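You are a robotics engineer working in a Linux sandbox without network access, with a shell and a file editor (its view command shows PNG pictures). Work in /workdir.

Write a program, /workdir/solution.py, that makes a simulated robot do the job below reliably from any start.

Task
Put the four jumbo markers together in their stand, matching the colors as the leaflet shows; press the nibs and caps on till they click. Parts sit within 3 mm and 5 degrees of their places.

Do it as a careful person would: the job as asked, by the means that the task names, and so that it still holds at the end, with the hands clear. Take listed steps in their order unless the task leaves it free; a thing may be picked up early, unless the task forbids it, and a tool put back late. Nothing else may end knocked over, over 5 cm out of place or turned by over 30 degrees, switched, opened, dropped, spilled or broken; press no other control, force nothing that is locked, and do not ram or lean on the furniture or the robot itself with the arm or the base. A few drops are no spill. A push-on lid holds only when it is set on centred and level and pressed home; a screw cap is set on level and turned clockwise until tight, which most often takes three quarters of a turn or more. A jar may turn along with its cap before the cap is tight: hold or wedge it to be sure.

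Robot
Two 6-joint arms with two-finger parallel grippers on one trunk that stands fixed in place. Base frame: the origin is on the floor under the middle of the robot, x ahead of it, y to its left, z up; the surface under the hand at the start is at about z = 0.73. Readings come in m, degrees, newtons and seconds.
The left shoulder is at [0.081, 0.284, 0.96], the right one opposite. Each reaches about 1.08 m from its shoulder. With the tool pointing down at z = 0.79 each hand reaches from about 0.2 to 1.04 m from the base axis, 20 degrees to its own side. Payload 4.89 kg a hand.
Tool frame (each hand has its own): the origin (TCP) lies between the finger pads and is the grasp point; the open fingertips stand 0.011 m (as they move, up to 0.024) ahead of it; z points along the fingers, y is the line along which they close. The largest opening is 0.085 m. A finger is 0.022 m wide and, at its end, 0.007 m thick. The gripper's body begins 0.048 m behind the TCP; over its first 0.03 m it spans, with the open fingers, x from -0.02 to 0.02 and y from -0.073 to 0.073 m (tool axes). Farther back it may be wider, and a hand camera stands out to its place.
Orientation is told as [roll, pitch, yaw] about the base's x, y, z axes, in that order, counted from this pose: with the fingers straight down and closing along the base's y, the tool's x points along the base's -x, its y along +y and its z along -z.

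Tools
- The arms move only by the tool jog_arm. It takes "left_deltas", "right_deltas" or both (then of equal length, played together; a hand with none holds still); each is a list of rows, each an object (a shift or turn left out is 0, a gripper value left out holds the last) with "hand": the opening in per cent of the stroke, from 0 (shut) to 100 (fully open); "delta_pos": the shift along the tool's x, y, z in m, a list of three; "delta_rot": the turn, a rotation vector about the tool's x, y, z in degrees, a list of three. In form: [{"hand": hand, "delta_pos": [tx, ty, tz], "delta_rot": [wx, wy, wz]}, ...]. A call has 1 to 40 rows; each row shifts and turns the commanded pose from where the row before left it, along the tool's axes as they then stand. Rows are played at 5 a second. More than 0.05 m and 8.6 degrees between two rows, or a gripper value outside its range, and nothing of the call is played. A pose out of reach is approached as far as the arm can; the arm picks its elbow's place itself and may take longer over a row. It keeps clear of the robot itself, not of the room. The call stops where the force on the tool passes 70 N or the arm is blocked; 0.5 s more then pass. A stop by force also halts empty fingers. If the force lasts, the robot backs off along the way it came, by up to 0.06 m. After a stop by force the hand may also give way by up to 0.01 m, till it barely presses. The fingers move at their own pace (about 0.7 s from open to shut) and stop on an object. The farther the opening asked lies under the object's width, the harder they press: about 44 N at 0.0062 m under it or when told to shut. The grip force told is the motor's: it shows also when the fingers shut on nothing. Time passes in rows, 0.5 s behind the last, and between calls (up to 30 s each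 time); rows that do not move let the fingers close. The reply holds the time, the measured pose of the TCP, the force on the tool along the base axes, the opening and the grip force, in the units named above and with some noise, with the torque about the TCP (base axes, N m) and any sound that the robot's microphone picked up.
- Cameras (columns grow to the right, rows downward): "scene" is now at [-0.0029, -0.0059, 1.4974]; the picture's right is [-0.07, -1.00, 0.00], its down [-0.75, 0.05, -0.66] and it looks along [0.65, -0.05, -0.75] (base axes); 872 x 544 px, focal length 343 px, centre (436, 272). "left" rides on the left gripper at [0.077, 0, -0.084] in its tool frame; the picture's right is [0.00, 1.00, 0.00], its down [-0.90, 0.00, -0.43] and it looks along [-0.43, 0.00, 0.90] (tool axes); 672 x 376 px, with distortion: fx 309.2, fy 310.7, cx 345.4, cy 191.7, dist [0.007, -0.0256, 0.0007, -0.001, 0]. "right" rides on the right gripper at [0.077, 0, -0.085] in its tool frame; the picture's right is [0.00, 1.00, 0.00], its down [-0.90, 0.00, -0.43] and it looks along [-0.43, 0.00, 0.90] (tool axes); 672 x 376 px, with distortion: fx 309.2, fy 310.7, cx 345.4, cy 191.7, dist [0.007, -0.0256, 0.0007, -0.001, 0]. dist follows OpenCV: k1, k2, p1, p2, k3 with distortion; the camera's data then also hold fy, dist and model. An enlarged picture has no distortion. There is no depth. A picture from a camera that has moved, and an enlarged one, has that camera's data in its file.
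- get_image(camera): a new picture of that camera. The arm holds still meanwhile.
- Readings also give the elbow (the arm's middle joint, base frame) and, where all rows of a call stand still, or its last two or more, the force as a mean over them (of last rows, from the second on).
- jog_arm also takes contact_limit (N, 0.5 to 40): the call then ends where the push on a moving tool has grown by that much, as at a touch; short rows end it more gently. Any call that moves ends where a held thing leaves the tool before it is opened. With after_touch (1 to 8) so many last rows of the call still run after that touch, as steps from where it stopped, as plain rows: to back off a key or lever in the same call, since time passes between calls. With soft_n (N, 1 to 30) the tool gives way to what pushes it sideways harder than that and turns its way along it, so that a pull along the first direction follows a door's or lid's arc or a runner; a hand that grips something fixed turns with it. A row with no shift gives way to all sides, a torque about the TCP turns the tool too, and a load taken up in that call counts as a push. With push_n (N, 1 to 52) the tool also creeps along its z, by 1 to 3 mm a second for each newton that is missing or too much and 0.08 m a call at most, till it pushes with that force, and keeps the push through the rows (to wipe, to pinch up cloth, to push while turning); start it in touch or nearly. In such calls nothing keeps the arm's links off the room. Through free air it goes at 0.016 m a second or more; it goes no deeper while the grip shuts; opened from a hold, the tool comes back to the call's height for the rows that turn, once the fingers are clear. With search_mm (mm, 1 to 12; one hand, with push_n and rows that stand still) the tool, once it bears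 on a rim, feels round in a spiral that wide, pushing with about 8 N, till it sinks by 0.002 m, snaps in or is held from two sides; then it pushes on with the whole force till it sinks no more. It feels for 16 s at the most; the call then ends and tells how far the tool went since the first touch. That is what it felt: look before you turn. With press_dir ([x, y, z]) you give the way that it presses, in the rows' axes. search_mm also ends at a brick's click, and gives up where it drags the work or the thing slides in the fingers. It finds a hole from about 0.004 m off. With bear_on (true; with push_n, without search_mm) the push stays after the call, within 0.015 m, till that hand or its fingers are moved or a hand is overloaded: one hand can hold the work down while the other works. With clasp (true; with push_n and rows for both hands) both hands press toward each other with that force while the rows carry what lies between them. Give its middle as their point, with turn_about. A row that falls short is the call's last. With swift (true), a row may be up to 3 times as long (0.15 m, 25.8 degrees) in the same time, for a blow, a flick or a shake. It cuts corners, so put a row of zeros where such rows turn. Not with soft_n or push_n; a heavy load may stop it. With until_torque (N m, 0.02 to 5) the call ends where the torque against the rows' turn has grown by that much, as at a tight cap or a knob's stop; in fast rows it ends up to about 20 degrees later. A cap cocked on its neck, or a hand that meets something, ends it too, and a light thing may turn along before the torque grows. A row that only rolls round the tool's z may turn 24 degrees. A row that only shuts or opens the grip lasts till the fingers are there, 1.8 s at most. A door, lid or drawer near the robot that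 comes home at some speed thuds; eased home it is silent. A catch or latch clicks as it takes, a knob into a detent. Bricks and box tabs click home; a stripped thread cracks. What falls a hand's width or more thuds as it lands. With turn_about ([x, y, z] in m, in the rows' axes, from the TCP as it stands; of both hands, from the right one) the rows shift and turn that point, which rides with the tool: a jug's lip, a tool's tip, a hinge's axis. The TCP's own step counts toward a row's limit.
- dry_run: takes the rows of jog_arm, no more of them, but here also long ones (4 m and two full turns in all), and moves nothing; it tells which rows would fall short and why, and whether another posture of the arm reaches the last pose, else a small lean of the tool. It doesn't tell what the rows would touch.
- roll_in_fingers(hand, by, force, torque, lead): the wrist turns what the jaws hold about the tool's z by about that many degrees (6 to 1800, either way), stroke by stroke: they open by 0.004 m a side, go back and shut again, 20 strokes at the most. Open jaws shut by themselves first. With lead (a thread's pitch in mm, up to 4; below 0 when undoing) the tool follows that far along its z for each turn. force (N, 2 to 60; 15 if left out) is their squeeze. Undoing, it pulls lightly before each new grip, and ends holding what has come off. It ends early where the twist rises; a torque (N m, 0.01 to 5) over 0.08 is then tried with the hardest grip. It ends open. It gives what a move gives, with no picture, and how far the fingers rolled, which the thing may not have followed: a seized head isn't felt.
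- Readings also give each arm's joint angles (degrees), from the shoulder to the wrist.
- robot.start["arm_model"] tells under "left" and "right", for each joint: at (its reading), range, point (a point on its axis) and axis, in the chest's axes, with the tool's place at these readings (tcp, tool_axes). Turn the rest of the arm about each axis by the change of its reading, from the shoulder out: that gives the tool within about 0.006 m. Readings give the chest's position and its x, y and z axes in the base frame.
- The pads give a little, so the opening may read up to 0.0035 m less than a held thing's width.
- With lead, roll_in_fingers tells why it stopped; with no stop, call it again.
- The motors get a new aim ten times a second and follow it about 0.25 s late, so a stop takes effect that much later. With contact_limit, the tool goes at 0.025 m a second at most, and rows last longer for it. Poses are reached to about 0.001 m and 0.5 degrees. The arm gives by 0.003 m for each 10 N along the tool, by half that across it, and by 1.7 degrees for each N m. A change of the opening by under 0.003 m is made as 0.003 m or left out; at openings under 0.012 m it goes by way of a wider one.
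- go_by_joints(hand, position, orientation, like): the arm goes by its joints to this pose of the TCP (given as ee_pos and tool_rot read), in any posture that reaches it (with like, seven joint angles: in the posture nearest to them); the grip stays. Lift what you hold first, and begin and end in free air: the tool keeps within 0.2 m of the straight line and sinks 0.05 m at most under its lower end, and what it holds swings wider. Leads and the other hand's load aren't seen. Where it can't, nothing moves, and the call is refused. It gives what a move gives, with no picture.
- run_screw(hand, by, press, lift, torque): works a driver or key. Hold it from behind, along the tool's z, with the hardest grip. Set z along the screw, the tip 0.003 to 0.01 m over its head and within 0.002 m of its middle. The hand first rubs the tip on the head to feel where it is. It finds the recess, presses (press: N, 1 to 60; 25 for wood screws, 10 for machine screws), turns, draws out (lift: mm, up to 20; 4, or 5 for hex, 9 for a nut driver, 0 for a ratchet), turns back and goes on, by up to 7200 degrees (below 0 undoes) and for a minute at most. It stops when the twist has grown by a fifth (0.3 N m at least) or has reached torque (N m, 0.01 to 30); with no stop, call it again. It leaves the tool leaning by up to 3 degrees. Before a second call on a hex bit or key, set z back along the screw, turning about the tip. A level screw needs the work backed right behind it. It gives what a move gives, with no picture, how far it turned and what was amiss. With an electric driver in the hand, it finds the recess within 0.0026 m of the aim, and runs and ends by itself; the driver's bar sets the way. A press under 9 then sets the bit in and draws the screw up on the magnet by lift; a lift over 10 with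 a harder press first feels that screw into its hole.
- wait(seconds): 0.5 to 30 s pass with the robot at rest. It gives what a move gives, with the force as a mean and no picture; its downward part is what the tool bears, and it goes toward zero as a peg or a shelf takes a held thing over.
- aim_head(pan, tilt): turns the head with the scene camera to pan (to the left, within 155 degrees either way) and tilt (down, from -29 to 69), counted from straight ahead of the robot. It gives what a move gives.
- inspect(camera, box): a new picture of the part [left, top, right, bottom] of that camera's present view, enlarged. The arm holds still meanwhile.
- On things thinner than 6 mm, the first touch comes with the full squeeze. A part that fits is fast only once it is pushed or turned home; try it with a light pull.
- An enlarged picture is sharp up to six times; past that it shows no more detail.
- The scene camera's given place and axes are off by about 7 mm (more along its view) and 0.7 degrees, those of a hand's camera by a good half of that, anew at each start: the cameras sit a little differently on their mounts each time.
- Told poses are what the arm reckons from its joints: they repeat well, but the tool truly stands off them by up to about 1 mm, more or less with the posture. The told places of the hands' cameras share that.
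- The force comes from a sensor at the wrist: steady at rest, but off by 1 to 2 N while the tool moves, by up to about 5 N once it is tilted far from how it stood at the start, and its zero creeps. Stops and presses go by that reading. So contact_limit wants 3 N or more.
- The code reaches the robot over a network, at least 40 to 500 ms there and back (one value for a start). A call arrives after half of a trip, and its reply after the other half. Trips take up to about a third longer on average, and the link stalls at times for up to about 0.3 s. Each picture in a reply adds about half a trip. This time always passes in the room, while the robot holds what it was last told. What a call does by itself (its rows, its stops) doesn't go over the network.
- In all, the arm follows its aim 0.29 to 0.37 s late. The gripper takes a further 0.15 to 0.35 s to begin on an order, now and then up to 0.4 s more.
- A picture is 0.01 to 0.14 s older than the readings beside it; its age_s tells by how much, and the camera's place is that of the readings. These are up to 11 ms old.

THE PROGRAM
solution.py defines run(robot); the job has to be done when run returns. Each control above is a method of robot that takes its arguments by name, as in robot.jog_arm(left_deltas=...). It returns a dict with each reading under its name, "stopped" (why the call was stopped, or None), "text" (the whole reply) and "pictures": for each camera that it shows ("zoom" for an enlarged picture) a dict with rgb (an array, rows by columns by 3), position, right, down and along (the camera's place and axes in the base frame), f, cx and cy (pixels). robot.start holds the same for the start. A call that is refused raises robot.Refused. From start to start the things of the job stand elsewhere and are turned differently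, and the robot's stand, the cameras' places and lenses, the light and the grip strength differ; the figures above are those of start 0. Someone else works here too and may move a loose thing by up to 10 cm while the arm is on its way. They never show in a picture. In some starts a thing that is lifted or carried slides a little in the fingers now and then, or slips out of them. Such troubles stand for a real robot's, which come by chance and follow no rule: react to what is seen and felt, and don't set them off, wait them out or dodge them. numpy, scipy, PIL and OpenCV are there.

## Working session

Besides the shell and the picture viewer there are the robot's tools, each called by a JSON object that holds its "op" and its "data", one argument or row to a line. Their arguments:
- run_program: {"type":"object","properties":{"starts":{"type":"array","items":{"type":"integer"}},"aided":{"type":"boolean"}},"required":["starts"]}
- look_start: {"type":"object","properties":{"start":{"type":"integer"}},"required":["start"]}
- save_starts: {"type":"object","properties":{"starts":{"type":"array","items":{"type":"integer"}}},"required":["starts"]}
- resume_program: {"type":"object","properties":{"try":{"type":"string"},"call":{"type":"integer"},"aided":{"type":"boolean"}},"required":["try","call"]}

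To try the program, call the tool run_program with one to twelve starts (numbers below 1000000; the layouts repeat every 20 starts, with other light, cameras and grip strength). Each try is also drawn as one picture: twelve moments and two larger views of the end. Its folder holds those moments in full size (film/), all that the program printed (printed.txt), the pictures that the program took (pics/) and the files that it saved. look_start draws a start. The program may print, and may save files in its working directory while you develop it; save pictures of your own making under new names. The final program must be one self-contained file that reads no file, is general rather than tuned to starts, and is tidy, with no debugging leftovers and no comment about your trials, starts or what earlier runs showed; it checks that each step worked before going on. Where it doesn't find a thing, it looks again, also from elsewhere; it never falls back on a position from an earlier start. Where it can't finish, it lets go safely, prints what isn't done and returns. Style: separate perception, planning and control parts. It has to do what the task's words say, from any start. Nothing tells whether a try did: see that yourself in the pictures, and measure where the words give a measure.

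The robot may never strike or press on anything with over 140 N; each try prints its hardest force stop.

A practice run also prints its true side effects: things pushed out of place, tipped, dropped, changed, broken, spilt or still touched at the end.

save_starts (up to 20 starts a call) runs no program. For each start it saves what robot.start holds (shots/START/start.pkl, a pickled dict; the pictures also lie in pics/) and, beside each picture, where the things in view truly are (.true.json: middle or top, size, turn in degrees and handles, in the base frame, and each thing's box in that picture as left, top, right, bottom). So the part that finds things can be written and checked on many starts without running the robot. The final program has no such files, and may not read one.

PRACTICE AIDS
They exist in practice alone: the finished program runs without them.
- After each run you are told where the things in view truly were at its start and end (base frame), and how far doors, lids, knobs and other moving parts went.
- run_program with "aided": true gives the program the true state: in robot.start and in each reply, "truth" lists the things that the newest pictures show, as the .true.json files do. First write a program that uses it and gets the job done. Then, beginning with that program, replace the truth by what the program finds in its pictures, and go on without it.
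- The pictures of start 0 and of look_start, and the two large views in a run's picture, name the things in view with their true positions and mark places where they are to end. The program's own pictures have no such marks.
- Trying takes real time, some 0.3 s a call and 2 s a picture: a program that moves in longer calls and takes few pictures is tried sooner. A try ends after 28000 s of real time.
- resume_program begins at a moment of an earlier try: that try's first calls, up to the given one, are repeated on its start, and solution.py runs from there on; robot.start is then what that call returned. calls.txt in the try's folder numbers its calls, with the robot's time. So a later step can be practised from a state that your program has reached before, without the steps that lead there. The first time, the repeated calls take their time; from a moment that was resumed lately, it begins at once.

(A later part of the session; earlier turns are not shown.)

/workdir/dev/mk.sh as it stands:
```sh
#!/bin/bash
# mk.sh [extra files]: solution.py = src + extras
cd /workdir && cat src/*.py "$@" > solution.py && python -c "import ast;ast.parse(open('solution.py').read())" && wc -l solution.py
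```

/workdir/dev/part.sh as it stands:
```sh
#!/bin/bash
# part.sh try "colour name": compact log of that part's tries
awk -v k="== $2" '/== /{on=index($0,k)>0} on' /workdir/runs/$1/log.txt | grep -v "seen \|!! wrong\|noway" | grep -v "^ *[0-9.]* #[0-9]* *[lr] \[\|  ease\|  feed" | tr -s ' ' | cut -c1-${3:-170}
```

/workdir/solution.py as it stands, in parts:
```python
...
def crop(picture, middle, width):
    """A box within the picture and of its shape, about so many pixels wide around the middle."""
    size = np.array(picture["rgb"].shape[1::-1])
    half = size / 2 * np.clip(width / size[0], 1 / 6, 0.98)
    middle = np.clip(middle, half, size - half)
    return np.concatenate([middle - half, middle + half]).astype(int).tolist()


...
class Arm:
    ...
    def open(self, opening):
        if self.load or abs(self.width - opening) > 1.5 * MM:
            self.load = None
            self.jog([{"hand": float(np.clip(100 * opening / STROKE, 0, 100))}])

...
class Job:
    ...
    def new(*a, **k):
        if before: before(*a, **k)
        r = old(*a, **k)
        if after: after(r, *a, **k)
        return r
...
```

{"op": "run_program", "data": {
  "starts": [489,529,511,589],
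  "aided": true
}}

```text
start 489: the program ran to its end; ended at 1143 s after 723 calls; force stops 0; side effects: none; picture: runs/059_start489/film.png
truly, at the start (base frame, m): pink jumbo barrel middle [0.685, 0.228, 0.789], turned -90.0 degrees; pink ink core middle [0.685, -0.374, 0.791], turned -90.0 degrees; yellow jumbo barrel middle [0.685, 0.116, 0.789], turned -90.0 degrees; yellow ink core middle [0.685, -0.206, 0.791], turned -90.0 degrees; green jumbo barrel middle [0.685, 0.284, 0.789], turned -90.0 degrees; green ink core middle [0.685, -0.318, 0.791], turned -90.0 degrees; blue jumbo barrel middle [0.685, 0.172, 0.789], turned -90.0 degrees; blue ink core middle [0.685, -0.262, 0.791], turned -90.0 degrees; pink jumbo nib middle [0.69, 0.425, 0.74], turned -72.0 degrees; pink jumbo cap middle [0.636, -0.219, 0.757], turned 37.0 degrees; yellow jumbo nib middle [0.554, -0.029, 0.757], turned -63.0 degrees; yellow jumbo cap middle [0.584, -0.398, 0.757], turned 42.0 degrees; green jumbo nib middle [0.592, 0.246, 0.757], turned -6.0 degrees; green jumbo cap middle [0.632, -0.408, 0.757], turned -81.0 degrees; blue jumbo nib middle [0.612, 0.193, 0.757], turned -32.0 degrees; blue jumbo cap middle [0.737, -0.338, 0.757], turned 92.0 degrees
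truly, at the end (base frame, m): pink jumbo barrel middle [0.615, 0.038, 0.794], turned -90.0 degrees; pink ink core middle [0.615, 0.038, 0.804], turned -90.0 degrees; yellow jumbo barrel middle [0.614, -0.018, 0.794], turned -73.0 degrees; yellow ink core middle [0.614, -0.018, 0.804], turned -90.0 degrees; green jumbo barrel middle [0.614, -0.074, 0.794], turned -90.0 degrees; green ink core middle [0.614, -0.073, 0.804], turned -90.0 degrees; blue jumbo barrel middle [0.614, -0.13, 0.794], turned -91.0 degrees; blue ink core middle [0.615, -0.13, 0.804], turned -90.0 degrees; pink jumbo nib middle [0.615, 0.038, 0.854], turned 64.0 degrees; pink jumbo cap middle [0.615, 0.038, 0.871], turned -170.0 degrees; yellow jumbo nib middle [0.614, -0.018, 0.854], turned 173.0 degrees; yellow jumbo cap middle [0.614, -0.018, 0.871], turned -167.0 degrees; green jumbo nib middle [0.614, -0.074, 0.854], turned -170.0 degrees; green jumbo cap middle [0.614, -0.074, 0.871], turned 164.0 degrees; blue jumbo nib middle [0.614, -0.13, 0.854], turned 171.0 degrees; blue jumbo cap middle [0.614, -0.13, 0.871], turned -165.0 degrees
All four markers are put together.

start 529: the program ran to its end; ended at 1139 s after 741 calls; force stops 0; side effects: none; picture: runs/059_start529/film.png
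truly, at the start (base frame, m): pink jumbo barrel middle [0.685, 0.228, 0.789], turned -90.0 degrees; pink ink core middle [0.685, -0.374, 0.791], turned -90.0 degrees; yellow jumbo barrel middle [0.685, 0.116, 0.789], turned -90.0 degrees; yellow ink core middle [0.685, -0.206, 0.791], turned -90.0 degrees; green jumbo barrel middle [0.685, 0.284, 0.789], turned -90.0 degrees; green ink core middle [0.685, -0.318, 0.791], turned -90.0 degrees; blue jumbo barrel middle [0.685, 0.172, 0.789], turned -90.0 degrees; blue ink core middle [0.685, -0.262, 0.791], turned -90.0 degrees; pink jumbo nib middle [0.69, 0.425, 0.74], turned -72.0 degrees; pink jumbo cap middle [0.636, -0.219, 0.757], turned 37.0 degrees; yellow jumbo nib middle [0.554, -0.029, 0.757], turned -63.0 degrees; yellow jumbo cap middle [0.584, -0.398, 0.757], turned 42.0 degrees; green jumbo nib middle [0.592, 0.246, 0.757], turned -6.0 degrees; green jumbo cap middle [0.632, -0.408, 0.757], turned -81.0 degrees; blue jumbo nib middle [0.612, 0.193, 0.757], turned -32.0 degrees; blue jumbo cap middle [0.737, -0.338, 0.757], turned 92.0 degrees
truly, at the end (base frame, m): pink jumbo barrel middle [0.614, 0.039, 0.794], turned -89.0 degrees; yellow jumbo barrel middle [0.614, -0.017, 0.794], turned -90.0 degrees; yellow ink core middle [0.614, -0.018, 0.804], turned -90.0 degrees; green jumbo barrel middle [0.614, -0.074, 0.794], turned -90.0 degrees; green ink core middle [0.614, -0.073, 0.804], turned -91.0 degrees; blue jumbo barrel middle [0.614, -0.13, 0.794], turned -91.0 degrees; blue ink core middle [0.615, -0.129, 0.804], turned -90.0 degrees; pink jumbo nib middle [0.614, 0.039, 0.854], turned 64.0 degrees; pink jumbo cap middle [0.614, 0.039, 0.871], turned -179.0 degrees; yellow jumbo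 nib middle [0.614, -0.017, 0.854], turned 172.0 degrees; yellow jumbo cap middle [0.614, -0.017, 0.871], turned -165.0 degrees; green jumbo nib middle [0.614, -0.074, 0.854], turned -169.0 degrees; green jumbo cap middle [0.614, -0.074, 0.871], turned 164.0 degrees; blue jumbo nib middle [0.614, -0.13, 0.854], turned 169.0 degrees; blue jumbo cap middle [0.614, -0.13, 0.871], turned -168.0 degrees
All four markers are put together.

start 511: the program ran to its end; ended at 1165 s after 758 calls; force stops 0; side effects: none; picture: runs/059_start511/film.png
truly, at the start (base frame, m): pink jumbo barrel middle [0.585, 0.228, 0.789], turned -90.0 degrees; pink ink core middle [0.585, -0.374, 0.791], turned -90.0 degrees; yellow jumbo barrel middle [0.585, 0.116, 0.789], turned -90.0 degrees; yellow ink core middle [0.585, -0.206, 0.791], turned -90.0 degrees; green jumbo barrel middle [0.585, 0.284, 0.789], turned -90.0 degrees; green ink core middle [0.585, -0.318, 0.791], turned -90.0 degrees; blue jumbo barrel middle [0.585, 0.172, 0.789], turned -90.0 degrees; blue ink core middle [0.585, -0.262, 0.791], turned -90.0 degrees; pink jumbo nib middle [0.64, 0.171, 0.757], turned 151.0 degrees; pink jumbo cap middle [0.459, -0.16, 0.757], turned -99.0 degrees; yellow jumbo nib middle [0.355, 0.067, 0.757], turned 132.0 degrees; yellow jumbo cap middle [0.509, -0.481, 0.74], turned 60.0 degrees; green jumbo nib middle [0.521, 0.317, 0.757], turned 163.0 degrees; green jumbo cap middle [0.391, -0.363, 0.757], turned -167.0 degrees; blue jumbo nib middle [0.636, 0.369, 0.74], turned -134.0 degrees; blue jumbo cap middle [0.445, -0.456, 0.74], turned -154.0 degrees
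truly, at the end (base frame, m): pink jumbo barrel middle [0.515, 0.039, 0.794], turned -90.0 degrees; yellow jumbo barrel middle [0.515, -0.017, 0.794], turned -90.0 degrees; yellow ink core middle [0.515, -0.016, 0.804], turned -90.0 degrees; green jumbo barrel middle [0.514, -0.073, 0.794], turned -91.0 degrees; blue jumbo barrel middle [0.514, -0.128, 0.794], turned -91.0 degrees; blue ink core middle [0.515, -0.129, 0.804], turned -90.0 degrees; pink jumbo nib middle [0.515, 0.039, 0.854], turned -171.0 degrees; pink jumbo cap middle [0.515, 0.039, 0.871], turned 164.0 degrees; yellow jumbo nib middle [0.515, -0.017, 0.854], turned -171.0 degrees; yellow jumbo cap middle [0.515, -0.017, 0.871], turned -70.0 degrees; green jumbo nib middle [0.514, -0.073, 0.854], turned -170.0 degrees; green jumbo cap middle [0.514, -0.073, 0.871], turned 179.0 degrees; blue jumbo nib middle [0.514, -0.128, 0.854], turned -74.0 degrees; blue jumbo cap middle [0.514, -0.128, 0.871], turned 135.0 degrees
All four markers are put together.

start 589: the program ran to its end; ended at 1244 s after 732 calls; force stops 0; side effects: none; picture: runs/059_start589/film.png
truly, at the start (base frame, m): pink jumbo barrel middle [0.685, 0.228, 0.789], turned -90.0 degrees; pink ink core middle [0.685, -0.374, 0.791], turned -90.0 degrees; yellow jumbo barrel middle [0.685, 0.116, 0.789], turned -90.0 degrees; yellow ink core middle [0.685, -0.206, 0.791], turned -90.0 degrees; green jumbo barrel middle [0.685, 0.284, 0.789], turned -90.0 degrees; green ink core middle [0.685, -0.318, 0.791], turned -90.0 degrees; blue jumbo barrel middle [0.685, 0.172, 0.789], turned -90.0 degrees; blue ink core middle [0.685, -0.262, 0.791], turned -90.0 degrees; pink jumbo nib middle [0.69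, 0.425, 0.74], turned -72.0 degrees; pink jumbo cap middle [0.636, -0.219, 0.757], turned 37.0 degrees; yellow jumbo nib middle [0.554, -0.029, 0.757], turned -63.0 degrees; yellow jumbo cap middle [0.584, -0.398, 0.757], turned 42.0 degrees; green jumbo nib middle [0.592, 0.246, 0.757], turned -6.0 degrees; green jumbo cap middle [0.632, -0.408, 0.757], turned -81.0 degrees; blue jumbo nib middle [0.612, 0.193, 0.757], turned -32.0 degrees; blue jumbo cap middle [0.737, -0.338, 0.757], turned 92.0 degrees
truly, at the end (base frame, m): pink jumbo barrel middle [0.614, 0.039, 0.794], turned -90.0 degrees; yellow jumbo barrel middle [0.614, -0.018, 0.794], turned -90.0 degrees; yellow ink core middle [0.614, -0.017, 0.804], turned -91.0 degrees; green jumbo barrel middle [0.614, -0.073, 0.794], turned -89.0 degrees; green ink core middle [0.614, -0.073, 0.804], turned -91.0 degrees; blue jumbo barrel middle [0.614, -0.129, 0.794], turned -91.0 degrees; blue ink core middle [0.614, -0.129, 0.804], turned -95.0 degrees; pink jumbo nib middle [0.614, 0.039, 0.854], turned 61.0 degrees; pink jumbo cap middle [0.614, 0.039, 0.871], turned -164.0 degrees; yellow jumbo nib middle [0.614, -0.018, 0.854], turned 173.0 degrees; yellow jumbo cap middle [0.614, -0.018, 0.871], turned -168.0 degrees; green jumbo nib middle [0.614, -0.073, 0.854], turned -168.0 degrees; green jumbo cap middle [0.614, -0.073, 0.871], turned 164.0 degrees; blue jumbo nib middle [0.614, -0.129, 0.854], turned 172.0 degrees; blue jumbo cap middle [0.614, -0.129, 0.871], turned -165.0 degrees
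All four markers are put together.
```

```bash
cd /workdir && dev/part.sh 059_start489 "pink nib" 150 | head -12; dev/part.sh 059_start511 "blue nib" 150 | head -12; grep -c "SETBACK\|CRASH" runs/059_*/log.txt; grep -h "end cpu" runs/059_*/log.txt; python - <<'EOF'
from PIL import Image, ImageDraw
import glob
M=Image.new('RGB',(1440,540))
for k,d in enumerate(sorted(glob.glob('/workdir/runs/059_*'))):
    fs=sorted(glob.glob(d+'/film/*'))
    for r,f in enumerate((fs[0],fs[-1])):
        im=Image.open(f).convert('RGB').crop((80,110,320,290)).resize((360,270),Image.LANCZOS); ImageDraw.Draw(im).text((4,4),d[-3:]+' '+f.split('/')[-1],fill=(255,0,0)); M.paste(im,(k*360,r*270))
M.save('/tmp/m.png')
EOF
dev/mk.sh; python dev/lint.py; rm -rf src_060; cp -r src src_060; md5sum solution.py
```

```text
 497.3 #326 == pink nib 0
 505.4 #331 carved 331 1675
 509.4 #334 carved 334 1675
 513.0 #337 carved 337 1673
 521.9 #343 orient pink nib [ 97. 477.7 -36.5] az -162 lean 90.2 0.89 err [-0. -0.3 0.4] tilt 90 
 530.6 #346 pick left w 20 play 14 h 12 yaw 6 tilt -45 roll 0.0
 530.6 #347 refine 347 [ 97. 477.5 -36.5] az -162 lean 90.0 moved [-0. -0.2 0. ] 1.00 err [-0. -0.4 0.5] tilt 90
 542.5 #353 picked w 19.9 g 43
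 549.0 #356 held 356 foot change [-0.3 0. -1.1] axis [ 0.6 0.5 -0. ] 0.96 err [-0.1 -0.7 -0.1] tilt 1
 551.0 #358 target 358 [-1.1 83.6 61. ] change [-1.5 -0.4 0.6] lean [-0.1 -1.2] 0.85
 584.6 #381 seating 378 [-0.8 83.7 0.3] lean [ 0.2 -0.4] proud 0.32 true (-0.0, 0)
 695.9 #468 == blue nib 0
 701.5 #471 carved 471 1781
 704.6 #474 carved 474 1778
 708.1 #477 carved 477 1778
 718.9 #483 orient blue nib [103.4 430.5 -36.3] az -44 lean 90.0 0.84 err [ 0. -0.7 0. ] tilt 90 
 729.1 #486 pick left w 48 play 14 h 24 yaw -90 tilt -12 roll 0.0
 729.1 #487 refine 487 [102.3 430.2 -36.6] az -44 lean 90.2 moved [-1. -0.3 -0.4] 0.91 err [-0.9 -0.9 -0.4] tilt 90
 741.1 #493 picked w 48.1 g 42
 761.0 #504 laid down
 769.1 #511 orient blue nib [-149.4 220. -19.8] az -0 lean 89.9 0.98 err [-0.4 -0.3 -0.4] tilt 90 
 774.7 #514 pick left w 20 play 14 h 12 yaw 0 tilt -45 roll 0.0
 774.7 #515 refine 515 [-149.2 220.1 -19.5] az -1 lean 90.1 moved [0.2 0. 0.2] 0.98 err [-0.2 -0.3 -0.2] tilt 90
runs/059_start489/log.txt:0
runs/059_start511/log.txt:0
runs/059_start529/log.txt:0
runs/059_start589/log.txt:0
1142.6 #723  end cpu 32
1164.6 #758  end cpu 33
1139.0 #741  end cpu 32
1244.1 #732  end cpu 32
1970 solution.py
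0 long
2feb5d870f172e028a3bd350bf535072  solution.py
```

View /tmp/m.png

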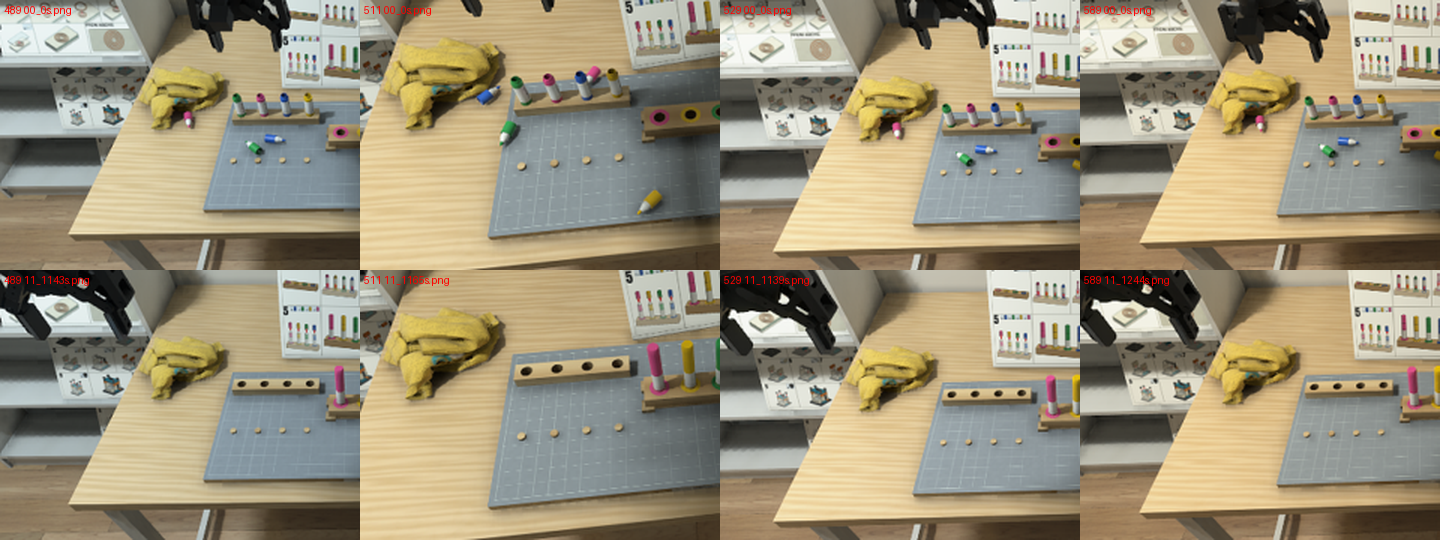

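```bash
cd /workdir && md5sum solution.py && cat src/a_head.py src/b_see.py src/c_see.py src/d_plan.py src/e_control.py src/f_job.py | md5sum; wc -l solution.py; python dev/lint.py; grep -n -i "truth\|pickle\|open(" solution.py | head; cat dev/mk.sh
```

```text
2feb5d870f172e028a3bd350bf535072  solution.py
2feb5d870f172e028a3bd350bf535072  -
1970 solution.py
0 long
1405:                        self.open(opening)
1408:                        self.open(opening)
1425:    def open(self, opening):
1636:        arm.open(STROKE)
1790:            arm.open(grasp.opening)
1813:        arm.open(load.grasp.opening)
1898:                    arm.open(2 * kind.radius + PLAYS[1])
1948:            arm.open(opening)
#!/bin/bash
# mk.sh [extra files]: solution.py = src + extras
cd /workdir && cat src/*.py "$@" > solution.py && python -c "import ast;ast.parse(open('solution.py').read())" && wc -l solution.py
```

{"op": "run_program", "data": {
  "starts": [600,601,602,603,604,605,606,607,608,609,610,611]
}}

```text
start 600: the program ran to its end; ended at 1110 s after 791 calls; force stops 0; side effects: none; picture: runs/060_start600/film.png
truly, at the start (base frame, m): pink jumbo barrel middle [0.735, 0.278, 0.789], turned -90.0 degrees; pink ink core middle [0.735, -0.324, 0.791], turned -90.0 degrees; yellow jumbo barrel middle [0.735, 0.166, 0.789], turned -90.0 degrees; yellow ink core middle [0.735, -0.156, 0.791], turned -90.0 degrees; green jumbo barrel middle [0.735, 0.334, 0.789], turned -90.0 degrees; green ink core middle [0.735, -0.268, 0.791], turned -90.0 degrees; blue jumbo barrel middle [0.735, 0.222, 0.789], turned -90.0 degrees; blue ink core middle [0.735, -0.212, 0.791], turned -90.0 degrees; pink jumbo nib middle [0.64, 0.354, 0.757], turned 17.0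 degrees; pink jumbo cap middle [0.661, -0.18, 0.757], turned 69.0 degrees; yellow jumbo nib middle [0.51, 0.251, 0.757], turned 63.0 degrees; yellow jumbo cap middle [0.684, -0.268, 0.757], turned 82.0 degrees; green jumbo nib middle [0.858, 0.325, 0.74], turned -158.0 degrees; green jumbo cap middle [0.677, -0.423, 0.74], turned 51.0 degrees; blue jumbo nib middle [0.685, 0.399, 0.74], turned 63.0 degrees; blue jumbo cap middle [0.697, -0.233, 0.757], turned 78.0 degrees
truly, at the end (base frame, m): pink jumbo barrel middle [0.664, 0.089, 0.794], turned -90.0 degrees; yellow jumbo barrel middle [0.664, 0.034, 0.794], turned -90.0 degrees; yellow ink core middle [0.664, 0.033, 0.804], turned -95.0 degrees; green jumbo barrel middle [0.664, -0.023, 0.794], turned -90.0 degrees; green ink core middle [0.663, -0.023, 0.804], turned -90.0 degrees; blue jumbo barrel middle [0.664, -0.078, 0.794], turned -89.0 degrees; blue ink core middle [0.664, -0.079, 0.804], turned -87.0 degrees; pink jumbo nib middle [0.664, 0.089, 0.854], turned -32.0 degrees; pink jumbo cap middle [0.664, 0.089, 0.871], turned -170.0 degrees; yellow jumbo nib middle [0.664, 0.034, 0.854], turned 170.0 degrees; yellow jumbo cap middle [0.664, 0.034, 0.871], turned -161.0 degrees; green jumbo nib middle [0.664, -0.023, 0.854], turned 126.0 degrees; green jumbo cap middle [0.664, -0.023, 0.871], turned -180.0 degrees; blue jumbo nib middle [0.664, -0.078, 0.854], turned -135.0 degrees; blue jumbo cap middle [0.664, -0.078, 0.871], turned 161.0 degrees
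All four markers are put together.

start 601: the program ran to its end; ended at 1318 s after 744 calls; force stops 0; side effects: none; picture: runs/060_start601/film.png
truly, at the start (base frame, m): pink jumbo barrel middle [0.585, 0.128, 0.789], turned -90.0 degrees; pink ink core middle [0.585, -0.474, 0.791], turned -90.0 degrees; yellow jumbo barrel middle [0.585, 0.016, 0.789], turned -90.0 degrees; yellow ink core middle [0.585, -0.306, 0.791], turned -90.0 degrees; green jumbo barrel middle [0.585, 0.184, 0.789], turned -90.0 degrees; green ink core middle [0.585, -0.418, 0.791], turned -90.0 degrees; blue jumbo barrel middle [0.585, 0.072, 0.789], turned -90.0 degrees; blue ink core middle [0.585, -0.362, 0.791], turned -90.0 degrees; pink jumbo nib middle [0.494, 0.12, 0.757], turned -29.0 degrees; pink jumbo cap middle [0.385, -0.187, 0.757], turned -83.0 degrees; yellow jumbo nib middle [0.377, -0.022, 0.757], turned -77.0 degrees; yellow jumbo cap middle [0.549, -0.564, 0.74], turned 138.0 degrees; green jumbo nib middle [0.539, 0.223, 0.757], turned 123.0 degrees; green jumbo cap middle [0.619, -0.55, 0.74], turned 145.0 degrees; blue jumbo nib middle [0.628, 0.207, 0.757], turned 109.0 degrees; blue jumbo cap middle [0.457, -0.556, 0.74], turned 118.0 degrees
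truly, at the end (base frame, m): pink jumbo barrel middle [0.515, -0.061, 0.794], turned -90.0 degrees; yellow jumbo barrel middle [0.514, -0.117, 0.794], turned -90.0 degrees; yellow ink core middle [0.514, -0.116, 0.804], turned -91.0 degrees; green jumbo barrel middle [0.514, -0.173, 0.794], turned -90.0 degrees; blue jumbo barrel middle [0.514, -0.23, 0.794], turned -90.0 degrees; blue ink core middle [0.513, -0.23, 0.804], turned -74.0 degrees; pink jumbo nib middle [0.515, -0.061, 0.854], turned 171.0 degrees; pink jumbo cap middle [0.515, -0.061, 0.871], turned 165.0 degrees; yellow jumbo nib middle [0.514, -0.117, 0.854], turned 170.0 degrees; yellow jumbo cap middle [0.514, -0.117, 0.871], turned -180.0 degrees; green jumbo nib middle [0.514, -0.173, 0.854], turned 104.0 degrees; green jumbo cap middle [0.514, -0.173, 0.871], turned 170.0 degrees; blue jumbo nib middle [0.514, -0.23, 0.854], turned -172.0 degrees; blue jumbo cap middle [0.514, -0.23, 0.871], turned 180.0 degrees
green nib: it slipped out of the fingers
All four markers are put together.

start 602: the program ran to its end; ended at 1377 s after 819 calls; force stops 0; side effects: none; picture: runs/060_start602/film.png
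truly, at the start (base frame, m): pink jumbo barrel middle [0.585, 0.278, 0.789], turned -90.0 degrees; pink ink core middle [0.585, -0.324, 0.791], turned -90.0 degrees; yellow jumbo barrel middle [0.585, 0.166, 0.789], turned -90.0 degrees; yellow ink core middle [0.585, -0.156, 0.791], turned -90.0 degrees; green jumbo barrel middle [0.585, 0.334, 0.789], turned -90.0 degrees; green ink core middle [0.585, -0.268, 0.791], turned -90.0 degrees; blue jumbo barrel middle [0.585, 0.222, 0.789], turned -90.0 degrees; blue ink core middle [0.585, -0.212, 0.791], turned -90.0 degrees; pink jumbo nib middle [0.529, 0.423, 0.74], turned -109.0 degrees; pink jumbo cap middle [0.524, -0.146, 0.757], turned 76.0 degrees; yellow jumbo nib middle [0.355, 0.088, 0.757], turned -119.0 degrees; yellow jumbo cap middle [0.405, -0.386, 0.74], turned 34.0 degrees; green jumbo nib middle [0.414, 0.316, 0.757], turned 77.0 degrees; green jumbo cap middle [0.374, -0.25, 0.757], turned 95.0 degrees; blue jumbo nib middle [0.629, 0.226, 0.757], turned 115.0 degrees; blue jumbo cap middle [0.633, -0.248, 0.757], turned -31.0 degrees
truly, at the end (base frame, m): pink jumbo barrel middle [0.514, 0.089, 0.794], turned -90.0 degrees; yellow jumbo barrel middle [0.514, 0.033, 0.794], turned -91.0 degrees; green jumbo barrel middle [0.515, -0.023, 0.794], turned -90.0 degrees; blue jumbo barrel middle [0.515, -0.079, 0.794], turned -91.0 degrees; pink jumbo nib middle [0.514, 0.089, 0.854], turned -179.0 degrees; pink jumbo cap middle [0.514, 0.089, 0.871], turned -170.0 degrees; yellow jumbo nib middle [0.514, 0.033, 0.854], turned -125.0 degrees; yellow jumbo cap middle [0.514, 0.033, 0.871], turned 178.0 degrees; green jumbo nib middle [0.515, -0.023, 0.854], turned -169.0 degrees; green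 jumbo cap middle [0.515, -0.023, 0.871], turned -169.0 degrees; blue jumbo nib middle [0.515, -0.079, 0.854], turned -171.0 degrees; blue jumbo cap middle [0.515, -0.079, 0.871], turned 170.0 degrees
pink core: it slipped out of the fingers
yellow nib: it isn't where it was seen before
All four markers are put together.

start 603: the program ran to its end; ended at 1345 s after 795 calls; force stops 0; side effects: none; picture: runs/060_start603/film.png
truly, at the start (base frame, m): pink jumbo barrel middle [0.535, 0.278, 0.789], turned -90.0 degrees; pink ink core middle [0.535, -0.324, 0.791], turned -90.0 degrees; yellow jumbo barrel middle [0.535, 0.166, 0.789], turned -90.0 degrees; yellow ink core middle [0.535, -0.156, 0.791], turned -90.0 degrees; green jumbo barrel middle [0.535, 0.334, 0.789], turned -90.0 degrees; green ink core middle [0.535, -0.268, 0.791], turned -90.0 degrees; blue jumbo barrel middle [0.535, 0.222, 0.789], turned -90.0 degrees; blue ink core middle [0.535, -0.212, 0.791], turned -90.0 degrees; pink jumbo nib middle [0.367, 0.24, 0.757], turned 99.0 degrees; pink jumbo cap middle [0.39, 0.113, 0.757], turned 139.0 degrees; yellow jumbo nib middle [0.463, -0.156, 0.757], turned 86.0 degrees; yellow jumbo cap middle [0.583, -0.231, 0.757], turned -113.0 degrees; green jumbo nib middle [0.576, 0.318, 0.757], turned -88.0 degrees; green jumbo cap middle [0.498, -0.354, 0.757], turned -44.0 degrees; blue jumbo nib middle [0.419, 0.436, 0.74], turned 34.0 degrees; blue jumbo cap middle [0.488, -0.397, 0.74], turned 123.0 degrees
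truly, at the end (base frame, m): pink jumbo barrel middle [0.465, 0.088, 0.794], turned -90.0 degrees; yellow jumbo barrel middle [0.465, 0.033, 0.794], turned -90.0 degrees; green jumbo barrel middle [0.465, -0.024, 0.794], turned -90.0 degrees; blue jumbo barrel middle [0.465, -0.08, 0.794], turned -90.0 degrees; pink jumbo nib middle [0.465, 0.088, 0.854], turned -171.0 degrees; pink jumbo cap middle [0.465, 0.088, 0.871], turned -170.0 degrees; yellow jumbo nib middle [0.465, 0.033, 0.854], turned -171.0 degrees; yellow jumbo cap middle [0.465, 0.033, 0.871], turned 171.0 degrees; green jumbo nib middle [0.465, -0.024, 0.854], turned 164.0 degrees; green jumbo cap middle [0.465, -0.024, 0.871], turned 165.0 degrees; blue jumbo nib middle [0.465, -0.08, 0.854], turned -180.0 degrees; blue jumbo cap middle [0.465, -0.08, 0.871], turned -180.0 degrees
All four markers are put together.

start 604: the program ran to its end; ended at 1239 s after 726 calls; force stops 0; side effects: none; picture: runs/060_start604/film.png
truly, at the start (base frame, m): pink jumbo barrel middle [0.685, 0.228, 0.789], turned -90.0 degrees; pink ink core middle [0.685, -0.374, 0.791], turned -90.0 degrees; yellow jumbo barrel middle [0.685, 0.116, 0.789], turned -90.0 degrees; yellow ink core middle [0.685, -0.206, 0.791], turned -90.0 degrees; green jumbo barrel middle [0.685, 0.284, 0.789], turned -90.0 degrees; green ink core middle [0.685, -0.318, 0.791], turned -90.0 degrees; blue jumbo barrel middle [0.685, 0.172, 0.789], turned -90.0 degrees; blue ink core middle [0.685, -0.262, 0.791], turned -90.0 degrees; pink jumbo nib middle [0.605, 0.227, 0.757], turned -84.0 degrees; pink jumbo cap middle [0.502, -0.106, 0.757], turned -3.0 degrees; yellow jumbo nib middle [0.48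, -0.013, 0.757], turned 114.0 degrees; yellow jumbo cap middle [0.527, -0.465, 0.74], turned 88.0 degrees; green jumbo nib middle [0.489, 0.146, 0.757], turned -175.0 degrees; green jumbo cap middle [0.555, -0.455, 0.74], turned 5.0 degrees; blue jumbo nib middle [0.56, 0.148, 0.757], turned 154.0 degrees; blue jumbo cap middle [0.625, -0.377, 0.757], turned 108.0 degrees
truly, at the end (base frame, m): pink jumbo barrel middle [0.614, 0.038, 0.794], turned -90.0 degrees; yellow jumbo barrel middle [0.614, -0.018, 0.794], turned -90.0 degrees; yellow ink core middle [0.614, -0.018, 0.804], turned -92.0 degrees; green jumbo barrel middle [0.614, -0.073, 0.794], turned -89.0 degrees; blue jumbo barrel middle [0.614, -0.13, 0.794], turned -89.0 degrees; pink jumbo nib middle [0.614, 0.038, 0.854], turned 172.0 degrees; pink jumbo cap middle [0.614, 0.038, 0.871], turned 165.0 degrees; yellow jumbo nib middle [0.614, -0.018, 0.854], turned -172.0 degrees; yellow jumbo cap middle [0.614, -0.018, 0.871], turned -70.0 degrees; green jumbo nib middle [0.614, -0.073, 0.854], turned 172.0 degrees; green jumbo cap middle [0.614, -0.073, 0.871], turned -157.0 degrees; blue jumbo nib middle [0.614, -0.13, 0.854], turned -170.0 degrees; blue jumbo cap middle [0.614, -0.13, 0.871], turned -167.0 degrees
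All four markers are put together.

start 605: the program ran to its end; ended at 1191 s after 791 calls; force stops 0; side effects: none; picture: runs/060_start605/film.png
truly, at the start (base frame, m): pink jumbo barrel middle [0.585, 0.178, 0.789], turned -90.0 degrees; pink ink core middle [0.585, -0.424, 0.791], turned -90.0 degrees; yellow jumbo barrel middle [0.585, 0.066, 0.789], turned -90.0 degrees; yellow ink core middle [0.585, -0.256, 0.791], turned -90.0 degrees; green jumbo barrel middle [0.585, 0.234, 0.789], turned -90.0 degrees; green ink core middle [0.585, -0.368, 0.791], turned -90.0 degrees; blue jumbo barrel middle [0.585, 0.122, 0.789], turned -90.0 degrees; blue ink core middle [0.585, -0.312, 0.791], turned -90.0 degrees; pink jumbo nib middle [0.42, 0.321, 0.74], turned -139.0 degrees; pink jumbo cap middle [0.437, -0.013, 0.757], turned -13.0 degrees; yellow jumbo nib middle [0.366, -0.231, 0.757], turned 126.0 degrees; yellow jumbo cap middle [0.583, -0.497, 0.74], turned -115.0 degrees; green jumbo nib middle [0.529, 0.096, 0.757], turned 37.0 degrees; green jumbo cap middle [0.636, -0.548, 0.74], turned 139.0 degrees; blue jumbo nib middle [0.496, 0.304, 0.74], turned 2.0 degrees; blue jumbo cap middle [0.378, -0.421, 0.757], turned -7.0 degrees
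truly, at the end (base frame, m): pink jumbo barrel middle [0.514, -0.012, 0.794], turned -90.0 degrees; yellow jumbo barrel middle [0.514, -0.068, 0.794], turned -90.0 degrees; yellow ink core middle [0.514, -0.068, 0.804], turned -91.0 degrees; green jumbo barrel middle [0.514, -0.124, 0.794], turned -90.0 degrees; blue jumbo barrel middle [0.514, -0.18, 0.794], turned -91.0 degrees; pink jumbo nib middle [0.514, -0.012, 0.854], turned 180.0 degrees; pink jumbo cap middle [0.514, -0.012, 0.871], turned 165.0 degrees; yellow jumbo nib middle [0.514, -0.068, 0.854], turned -171.0 degrees; yellow jumbo cap middle [0.514, -0.068, 0.871], turned 100.0 degrees; green jumbo nib middle [0.514, -0.124, 0.854], turned -171.0 degrees; green jumbo cap middle [0.514, -0.124, 0.871], turned 92.0 degrees; blue jumbo nib middle [0.514, -0.18, 0.854], turned 180.0 degrees; blue jumbo cap middle [0.514, -0.18, 0.871], turned 45.0 degrees
blue cap: it slipped out of the fingers
All four markers are put together.

start 606: the program ran to its end; ended at 1191 s after 779 calls; force stops 0; side effects: none; picture: runs/060_start606/film.png
truly, at the start (base frame, m): pink jumbo barrel middle [0.635, 0.178, 0.789], turned -90.0 degrees; pink ink core middle [0.635, -0.424, 0.791], turned -90.0 degrees; yellow jumbo barrel middle [0.635, 0.066, 0.789], turned -90.0 degrees; yellow ink core middle [0.635, -0.256, 0.791], turned -90.0 degrees; green jumbo barrel middle [0.635, 0.234, 0.789], turned -90.0 degrees; green ink core middle [0.635, -0.368, 0.791], turned -90.0 degrees; blue jumbo barrel middle [0.635, 0.122, 0.789], turned -90.0 degrees; blue ink core middle [0.635, -0.312, 0.791], turned -90.0 degrees; pink jumbo nib middle [0.585, 0.24, 0.757], turned -158.0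 degrees; pink jumbo cap middle [0.482, -0.221, 0.757], turned -31.0 degrees; yellow jumbo nib middle [0.427, -0.199, 0.757], turned -78.0 degrees; yellow jumbo cap middle [0.674, -0.49, 0.74], turned -92.0 degrees; green jumbo nib middle [0.575, 0.093, 0.757], turned -121.0 degrees; green jumbo cap middle [0.528, -0.37, 0.757], turned -46.0 degrees; blue jumbo nib middle [0.553, 0.258, 0.757], turned -42.0 degrees; blue jumbo cap middle [0.559, -0.511, 0.74], turned 95.0 degrees
truly, at the end (base frame, m): pink jumbo barrel middle [0.564, -0.01, 0.794], turned -90.0 degrees; pink ink core middle [0.564, -0.01, 0.804], turned -122.0 degrees; yellow jumbo barrel middle [0.564, -0.066, 0.794], turned -90.0 degrees; yellow ink core middle [0.564, -0.066, 0.804], turned -89.0 degrees; green jumbo barrel middle [0.564, -0.122, 0.794], turned -91.0 degrees; green ink core middle [0.565, -0.122, 0.804], turned -88.0 degrees; blue jumbo barrel middle [0.564, -0.179, 0.794], turned -89.0 degrees; blue ink core middle [0.564, -0.179, 0.804], turned -86.0 degrees; pink jumbo nib middle [0.564, -0.01, 0.854], turned 171.0 degrees; pink jumbo cap middle [0.564, -0.01, 0.871], turned 165.0 degrees; yellow jumbo nib middle [0.564, -0.066, 0.854], turned 169.0 degrees; yellow jumbo cap middle [0.564, -0.066, 0.871], turned 45.0 degrees; green jumbo nib middle [0.564, -0.122, 0.854], turned 172.0 degrees; green jumbo cap middle [0.564, -0.122, 0.871], turned 172.0 degrees; blue jumbo nib middle [0.564, -0.179, 0.854], turned -71.0 degrees; blue jumbo cap middle [0.564, -0.179, 0.871], turned 179.0 degrees
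All four markers are put together.

start 607: the program ran to its end; ended at 1148 s after 744 calls; force stops 0; side effects: none; picture: runs/060_start607/film.png
truly, at the start (base frame, m): pink jumbo barrel middle [0.685, 0.328, 0.789], turned -90.0 degrees; pink ink core middle [0.685, -0.274, 0.791], turned -90.0 degrees; yellow jumbo barrel middle [0.685, 0.216, 0.789], turned -90.0 degrees; yellow ink core middle [0.685, -0.106, 0.791], turned -90.0 degrees; green jumbo barrel middle [0.685, 0.384, 0.789], turned -90.0 degrees; green ink core middle [0.685, -0.218, 0.791], turned -90.0 degrees; blue jumbo barrel middle [0.685, 0.272, 0.789], turned -90.0 degrees; blue ink core middle [0.685, -0.162, 0.791], turned -90.0 degrees; pink jumbo nib middle [0.644, 0.377, 0.757], turned 88.0 degrees; pink jumbo cap middle [0.514, 0.18, 0.757], turned 159.0 degrees; yellow jumbo nib middle [0.468, 0.353, 0.757], turned 7.0 degrees; yellow jumbo cap middle [0.494, -0.269, 0.757], turned -56.0 degrees; green jumbo nib middle [0.538, 0.463, 0.74], turned 119.0 degrees; green jumbo cap middle [0.622, -0.235, 0.757], turned 72.0 degrees; blue jumbo nib middle [0.533, 0.287, 0.757], turned 40.0 degrees; blue jumbo cap middle [0.701, -0.37, 0.74], turned 113.0 degrees
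truly, at the end (base frame, m): pink jumbo barrel middle [0.614, 0.138, 0.794], turned -90.0 degrees; yellow jumbo barrel middle [0.614, 0.082, 0.794], turned -90.0 degrees; green jumbo barrel middle [0.614, 0.026, 0.794], turned -88.0 degrees; blue jumbo barrel middle [0.614, -0.03, 0.794], turned -90.0 degrees; pink jumbo nib middle [0.614, 0.138, 0.854], turned -170.0 degrees; pink jumbo cap middle [0.614, 0.138, 0.871], turned -170.0 degrees; yellow jumbo nib middle [0.614, 0.082, 0.854], turned -170.0 degrees; yellow jumbo cap middle [0.614, 0.082, 0.871], turned 168.0 degrees; green jumbo nib middle [0.614, 0.026, 0.854], turned -177.0 degrees; green jumbo cap middle [0.614, 0.026, 0.871], turned -171.0 degrees; blue jumbo nib middle [0.614, -0.03, 0.854], turned 157.0 degrees; blue jumbo cap middle [0.614, -0.03, 0.871], turned 170.0 degrees
blue nib: it slipped out of the fingers
All four markers are put together.

start 608: the program ran to its end; ended at 1010 s after 732 calls; force stops 0; side effects: none; picture: runs/060_start608/film.png
truly, at the start (base frame, m): pink jumbo barrel middle [0.585, 0.178, 0.789], turned -90.0 degrees; pink ink core middle [0.585, -0.424, 0.791], turned -90.0 degrees; yellow jumbo barrel middle [0.585, 0.066, 0.789], turned -90.0 degrees; yellow ink core middle [0.585, -0.256, 0.791], turned -90.0 degrees; green jumbo barrel middle [0.585, 0.234, 0.789], turned -90.0 degrees; green ink core middle [0.585, -0.368, 0.791], turned -90.0 degrees; blue jumbo barrel middle [0.585, 0.122, 0.789], turned -90.0 degrees; blue ink core middle [0.585, -0.312, 0.791], turned -90.0 degrees; pink jumbo nib middle [0.536, 0.127, 0.757], turned -98.0 degrees; pink jumbo cap middle [0.532, -0.248, 0.757], turned -107.0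 degrees; yellow jumbo nib middle [0.401, 0.009, 0.757], turned -162.0 degrees; yellow jumbo cap middle [0.407, -0.408, 0.757], turned -54.0 degrees; green jumbo nib middle [0.413, 0.106, 0.757], turned 50.0 degrees; green jumbo cap middle [0.48, -0.508, 0.74], turned 45.0 degrees; blue jumbo nib middle [0.429, 0.223, 0.757], turned -37.0 degrees; blue jumbo cap middle [0.359, -0.312, 0.757], turned -97.0 degrees
truly, at the end (base frame, m): pink jumbo barrel middle [0.515, -0.011, 0.794], turned -90.0 degrees; yellow jumbo barrel middle [0.514, -0.066, 0.794], turned -90.0 degrees; yellow ink core middle [0.515, -0.066, 0.804], turned -91.0 degrees; green jumbo barrel middle [0.514, -0.124, 0.794], turned -91.0 degrees; blue jumbo barrel middle [0.514, -0.179, 0.794], turned -92.0 degrees; pink jumbo nib middle [0.515, -0.011, 0.854], turned 161.0 degrees; pink jumbo cap middle [0.515, -0.011, 0.871], turned 91.0 degrees; yellow jumbo nib middle [0.514, -0.066, 0.854], turned 171.0 degrees; yellow jumbo cap middle [0.514, -0.066, 0.871], turned 172.0 degrees; green jumbo nib middle [0.514, -0.124, 0.854], turned -170.0 degrees; green jumbo cap middle [0.514, -0.124, 0.871], turned 180.0 degrees; blue jumbo nib middle [0.514, -0.179, 0.854], turned 172.0 degrees; blue jumbo cap middle [0.514, -0.179, 0.871], turned 170.0 degrees
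pink cap: it isn't where it was seen before
All four markers are put together.

start 609: the program ran to its end; ended at 1241 s after 749 calls; force stops 0; side effects: none; picture: runs/060_start609/film.png
truly, at the start (base frame, m): pink jumbo barrel middle [0.685, 0.228, 0.789], turned -90.0 degrees; pink ink core middle [0.685, -0.374, 0.791], turned -90.0 degrees; yellow jumbo barrel middle [0.685, 0.116, 0.789], turned -90.0 degrees; yellow ink core middle [0.685, -0.206, 0.791], turned -90.0 degrees; green jumbo barrel middle [0.685, 0.284, 0.789], turned -90.0 degrees; green ink core middle [0.685, -0.318, 0.791], turned -90.0 degrees; blue jumbo barrel middle [0.685, 0.172, 0.789], turned -90.0 degrees; blue ink core middle [0.685, -0.262, 0.791], turned -90.0 degrees; pink jumbo nib middle [0.69, 0.425, 0.74], turned -72.0 degrees; pink jumbo cap middle [0.636, -0.219, 0.757], turned 37.0 degrees; yellow jumbo nib middle [0.554, -0.029, 0.757], turned -63.0 degrees; yellow jumbo cap middle [0.584, -0.398, 0.757], turned 42.0 degrees; green jumbo nib middle [0.592, 0.246, 0.757], turned -6.0 degrees; green jumbo cap middle [0.632, -0.408, 0.757], turned -81.0 degrees; blue jumbo nib middle [0.612, 0.193, 0.757], turned -32.0 degrees; blue jumbo cap middle [0.737, -0.338, 0.757], turned 92.0 degrees
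truly, at the end (base frame, m): pink jumbo barrel middle [0.614, 0.038, 0.794], turned -90.0 degrees; yellow jumbo barrel middle [0.614, -0.018, 0.794], turned -90.0 degrees; green jumbo barrel middle [0.615, -0.073, 0.794], turned -89.0 degrees; blue jumbo barrel middle [0.614, -0.129, 0.794], turned -90.0 degrees; pink jumbo nib middle [0.614, 0.038, 0.854], turned 64.0 degrees; pink jumbo cap middle [0.614, 0.038, 0.871], turned -170.0 degrees; yellow jumbo nib middle [0.614, -0.018, 0.854], turned 171.0 degrees; yellow jumbo cap middle [0.614, -0.018, 0.871], turned -169.0 degrees; green jumbo nib middle [0.615, -0.073, 0.854], turned -171.0 degrees; green jumbo cap middle [0.615, -0.073, 0.871], turned 164.0 degrees; blue jumbo nib middle [0.614, -0.129, 0.854], turned 171.0 degrees; blue jumbo cap middle [0.614, -0.129, 0.871], turned -170.0 degrees
All four markers are put together.

start 610: the program ran to its end; ended at 1047 s after 732 calls; force stops 0; side effects: none; picture: runs/060_start610/film.png
truly, at the start (base frame, m): pink jumbo barrel middle [0.585, 0.228, 0.789], turned -90.0 degrees; pink ink core middle [0.585, -0.374, 0.791], turned -90.0 degrees; yellow jumbo barrel middle [0.585, 0.116, 0.789], turned -90.0 degrees; yellow ink core middle [0.585, -0.206, 0.791], turned -90.0 degrees; green jumbo barrel middle [0.585, 0.284, 0.789], turned -90.0 degrees; green ink core middle [0.585, -0.318, 0.791], turned -90.0 degrees; blue jumbo barrel middle [0.585, 0.172, 0.789], turned -90.0 degrees; blue ink core middle [0.585, -0.262, 0.791], turned -90.0 degrees; pink jumbo nib middle [0.389, 0.215, 0.757], turned -78.0 degrees; pink jumbo cap middle [0.412, -0.002, 0.757], turned -24.0 degrees; yellow jumbo nib middle [0.366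, 0.049, 0.757], turned 79.0 degrees; yellow jumbo cap middle [0.411, -0.314, 0.757], turned 112.0 degrees; green jumbo nib middle [0.534, 0.231, 0.757], turned -30.0 degrees; green jumbo cap middle [0.583, -0.453, 0.74], turned 1.0 degrees; blue jumbo nib middle [0.53, 0.373, 0.74], turned 100.0 degrees; blue jumbo cap middle [0.474, -0.463, 0.74], turned 94.0 degrees
truly, at the end (base frame, m): pink jumbo barrel middle [0.514, 0.038, 0.794], turned -91.0 degrees; yellow jumbo barrel middle [0.514, -0.018, 0.794], turned -89.0 degrees; green jumbo barrel middle [0.514, -0.073, 0.794], turned -90.0 degrees; blue jumbo barrel middle [0.514, -0.129, 0.794], turned -90.0 degrees; pink jumbo nib middle [0.514, 0.038, 0.854], turned 171.0 degrees; pink jumbo cap middle [0.514, 0.038, 0.871], turned 164.0 degrees; yellow jumbo nib middle [0.514, -0.018, 0.854], turned -170.0 degrees; yellow jumbo cap middle [0.514, -0.018, 0.871], turned -171.0 degrees; green jumbo nib middle [0.514, -0.073, 0.854], turned 171.0 degrees; green jumbo cap middle [0.514, -0.073, 0.871], turned -180.0 degrees; blue jumbo nib middle [0.514, -0.129, 0.854], turned -180.0 degrees; blue jumbo cap middle [0.514, -0.129, 0.871], turned 180.0 degrees
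All four markers are put together.

start 611: the program ran to its end; ended at 1105 s after 777 calls; force stops 0; side effects: none; picture: runs/060_start611/film.png
truly, at the start (base frame, m): pink jumbo barrel middle [0.585, 0.228, 0.789], turned -90.0 degrees; pink ink core middle [0.585, -0.374, 0.791], turned -90.0 degrees; yellow jumbo barrel middle [0.585, 0.116, 0.789], turned -90.0 degrees; yellow ink core middle [0.585, -0.206, 0.791], turned -90.0 degrees; green jumbo barrel middle [0.585, 0.284, 0.789], turned -90.0 degrees; green ink core middle [0.585, -0.318, 0.791], turned -90.0 degrees; blue jumbo barrel middle [0.585, 0.172, 0.789], turned -90.0 degrees; blue ink core middle [0.585, -0.262, 0.791], turned -90.0 degrees; pink jumbo nib middle [0.64, 0.171, 0.757], turned 151.0 degrees; pink jumbo cap middle [0.459, -0.16, 0.757], turned -99.0 degrees; yellow jumbo nib middle [0.355, 0.067, 0.757], turned 132.0 degrees; yellow jumbo cap middle [0.509, -0.481, 0.74], turned 60.0 degrees; green jumbo nib middle [0.521, 0.317, 0.757], turned 163.0 degrees; green jumbo cap middle [0.391, -0.363, 0.757], turned -167.0 degrees; blue jumbo nib middle [0.636, 0.369, 0.74], turned -134.0 degrees; blue jumbo cap middle [0.445, -0.456, 0.74], turned -154.0 degrees
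truly, at the end (base frame, m): pink jumbo barrel middle [0.514, 0.039, 0.794], turned -89.0 degrees; yellow jumbo barrel middle [0.514, -0.017, 0.794], turned -90.0 degrees; green jumbo barrel middle [0.514, -0.072, 0.794], turned -91.0 degrees; blue jumbo barrel middle [0.514, -0.128, 0.794], turned -90.0 degrees; pink jumbo nib middle [0.514, 0.039, 0.854], turned -172.0 degrees; pink jumbo cap middle [0.514, 0.039, 0.871], turned 165.0 degrees; yellow jumbo nib middle [0.514, -0.017, 0.854], turned -173.0 degrees; yellow jumbo cap middle [0.514, -0.017, 0.871], turned -72.0 degrees; green jumbo nib middle [0.514, -0.072, 0.854], turned -170.0 degrees; green jumbo cap middle [0.514, -0.072, 0.871], turned 179.0 degrees; blue jumbo nib middle [0.514, -0.128, 0.854], turned -71.0 degrees; blue jumbo cap middle [0.514, -0.128, 0.871], turned 135.0 degrees
All four markers are put together.
```

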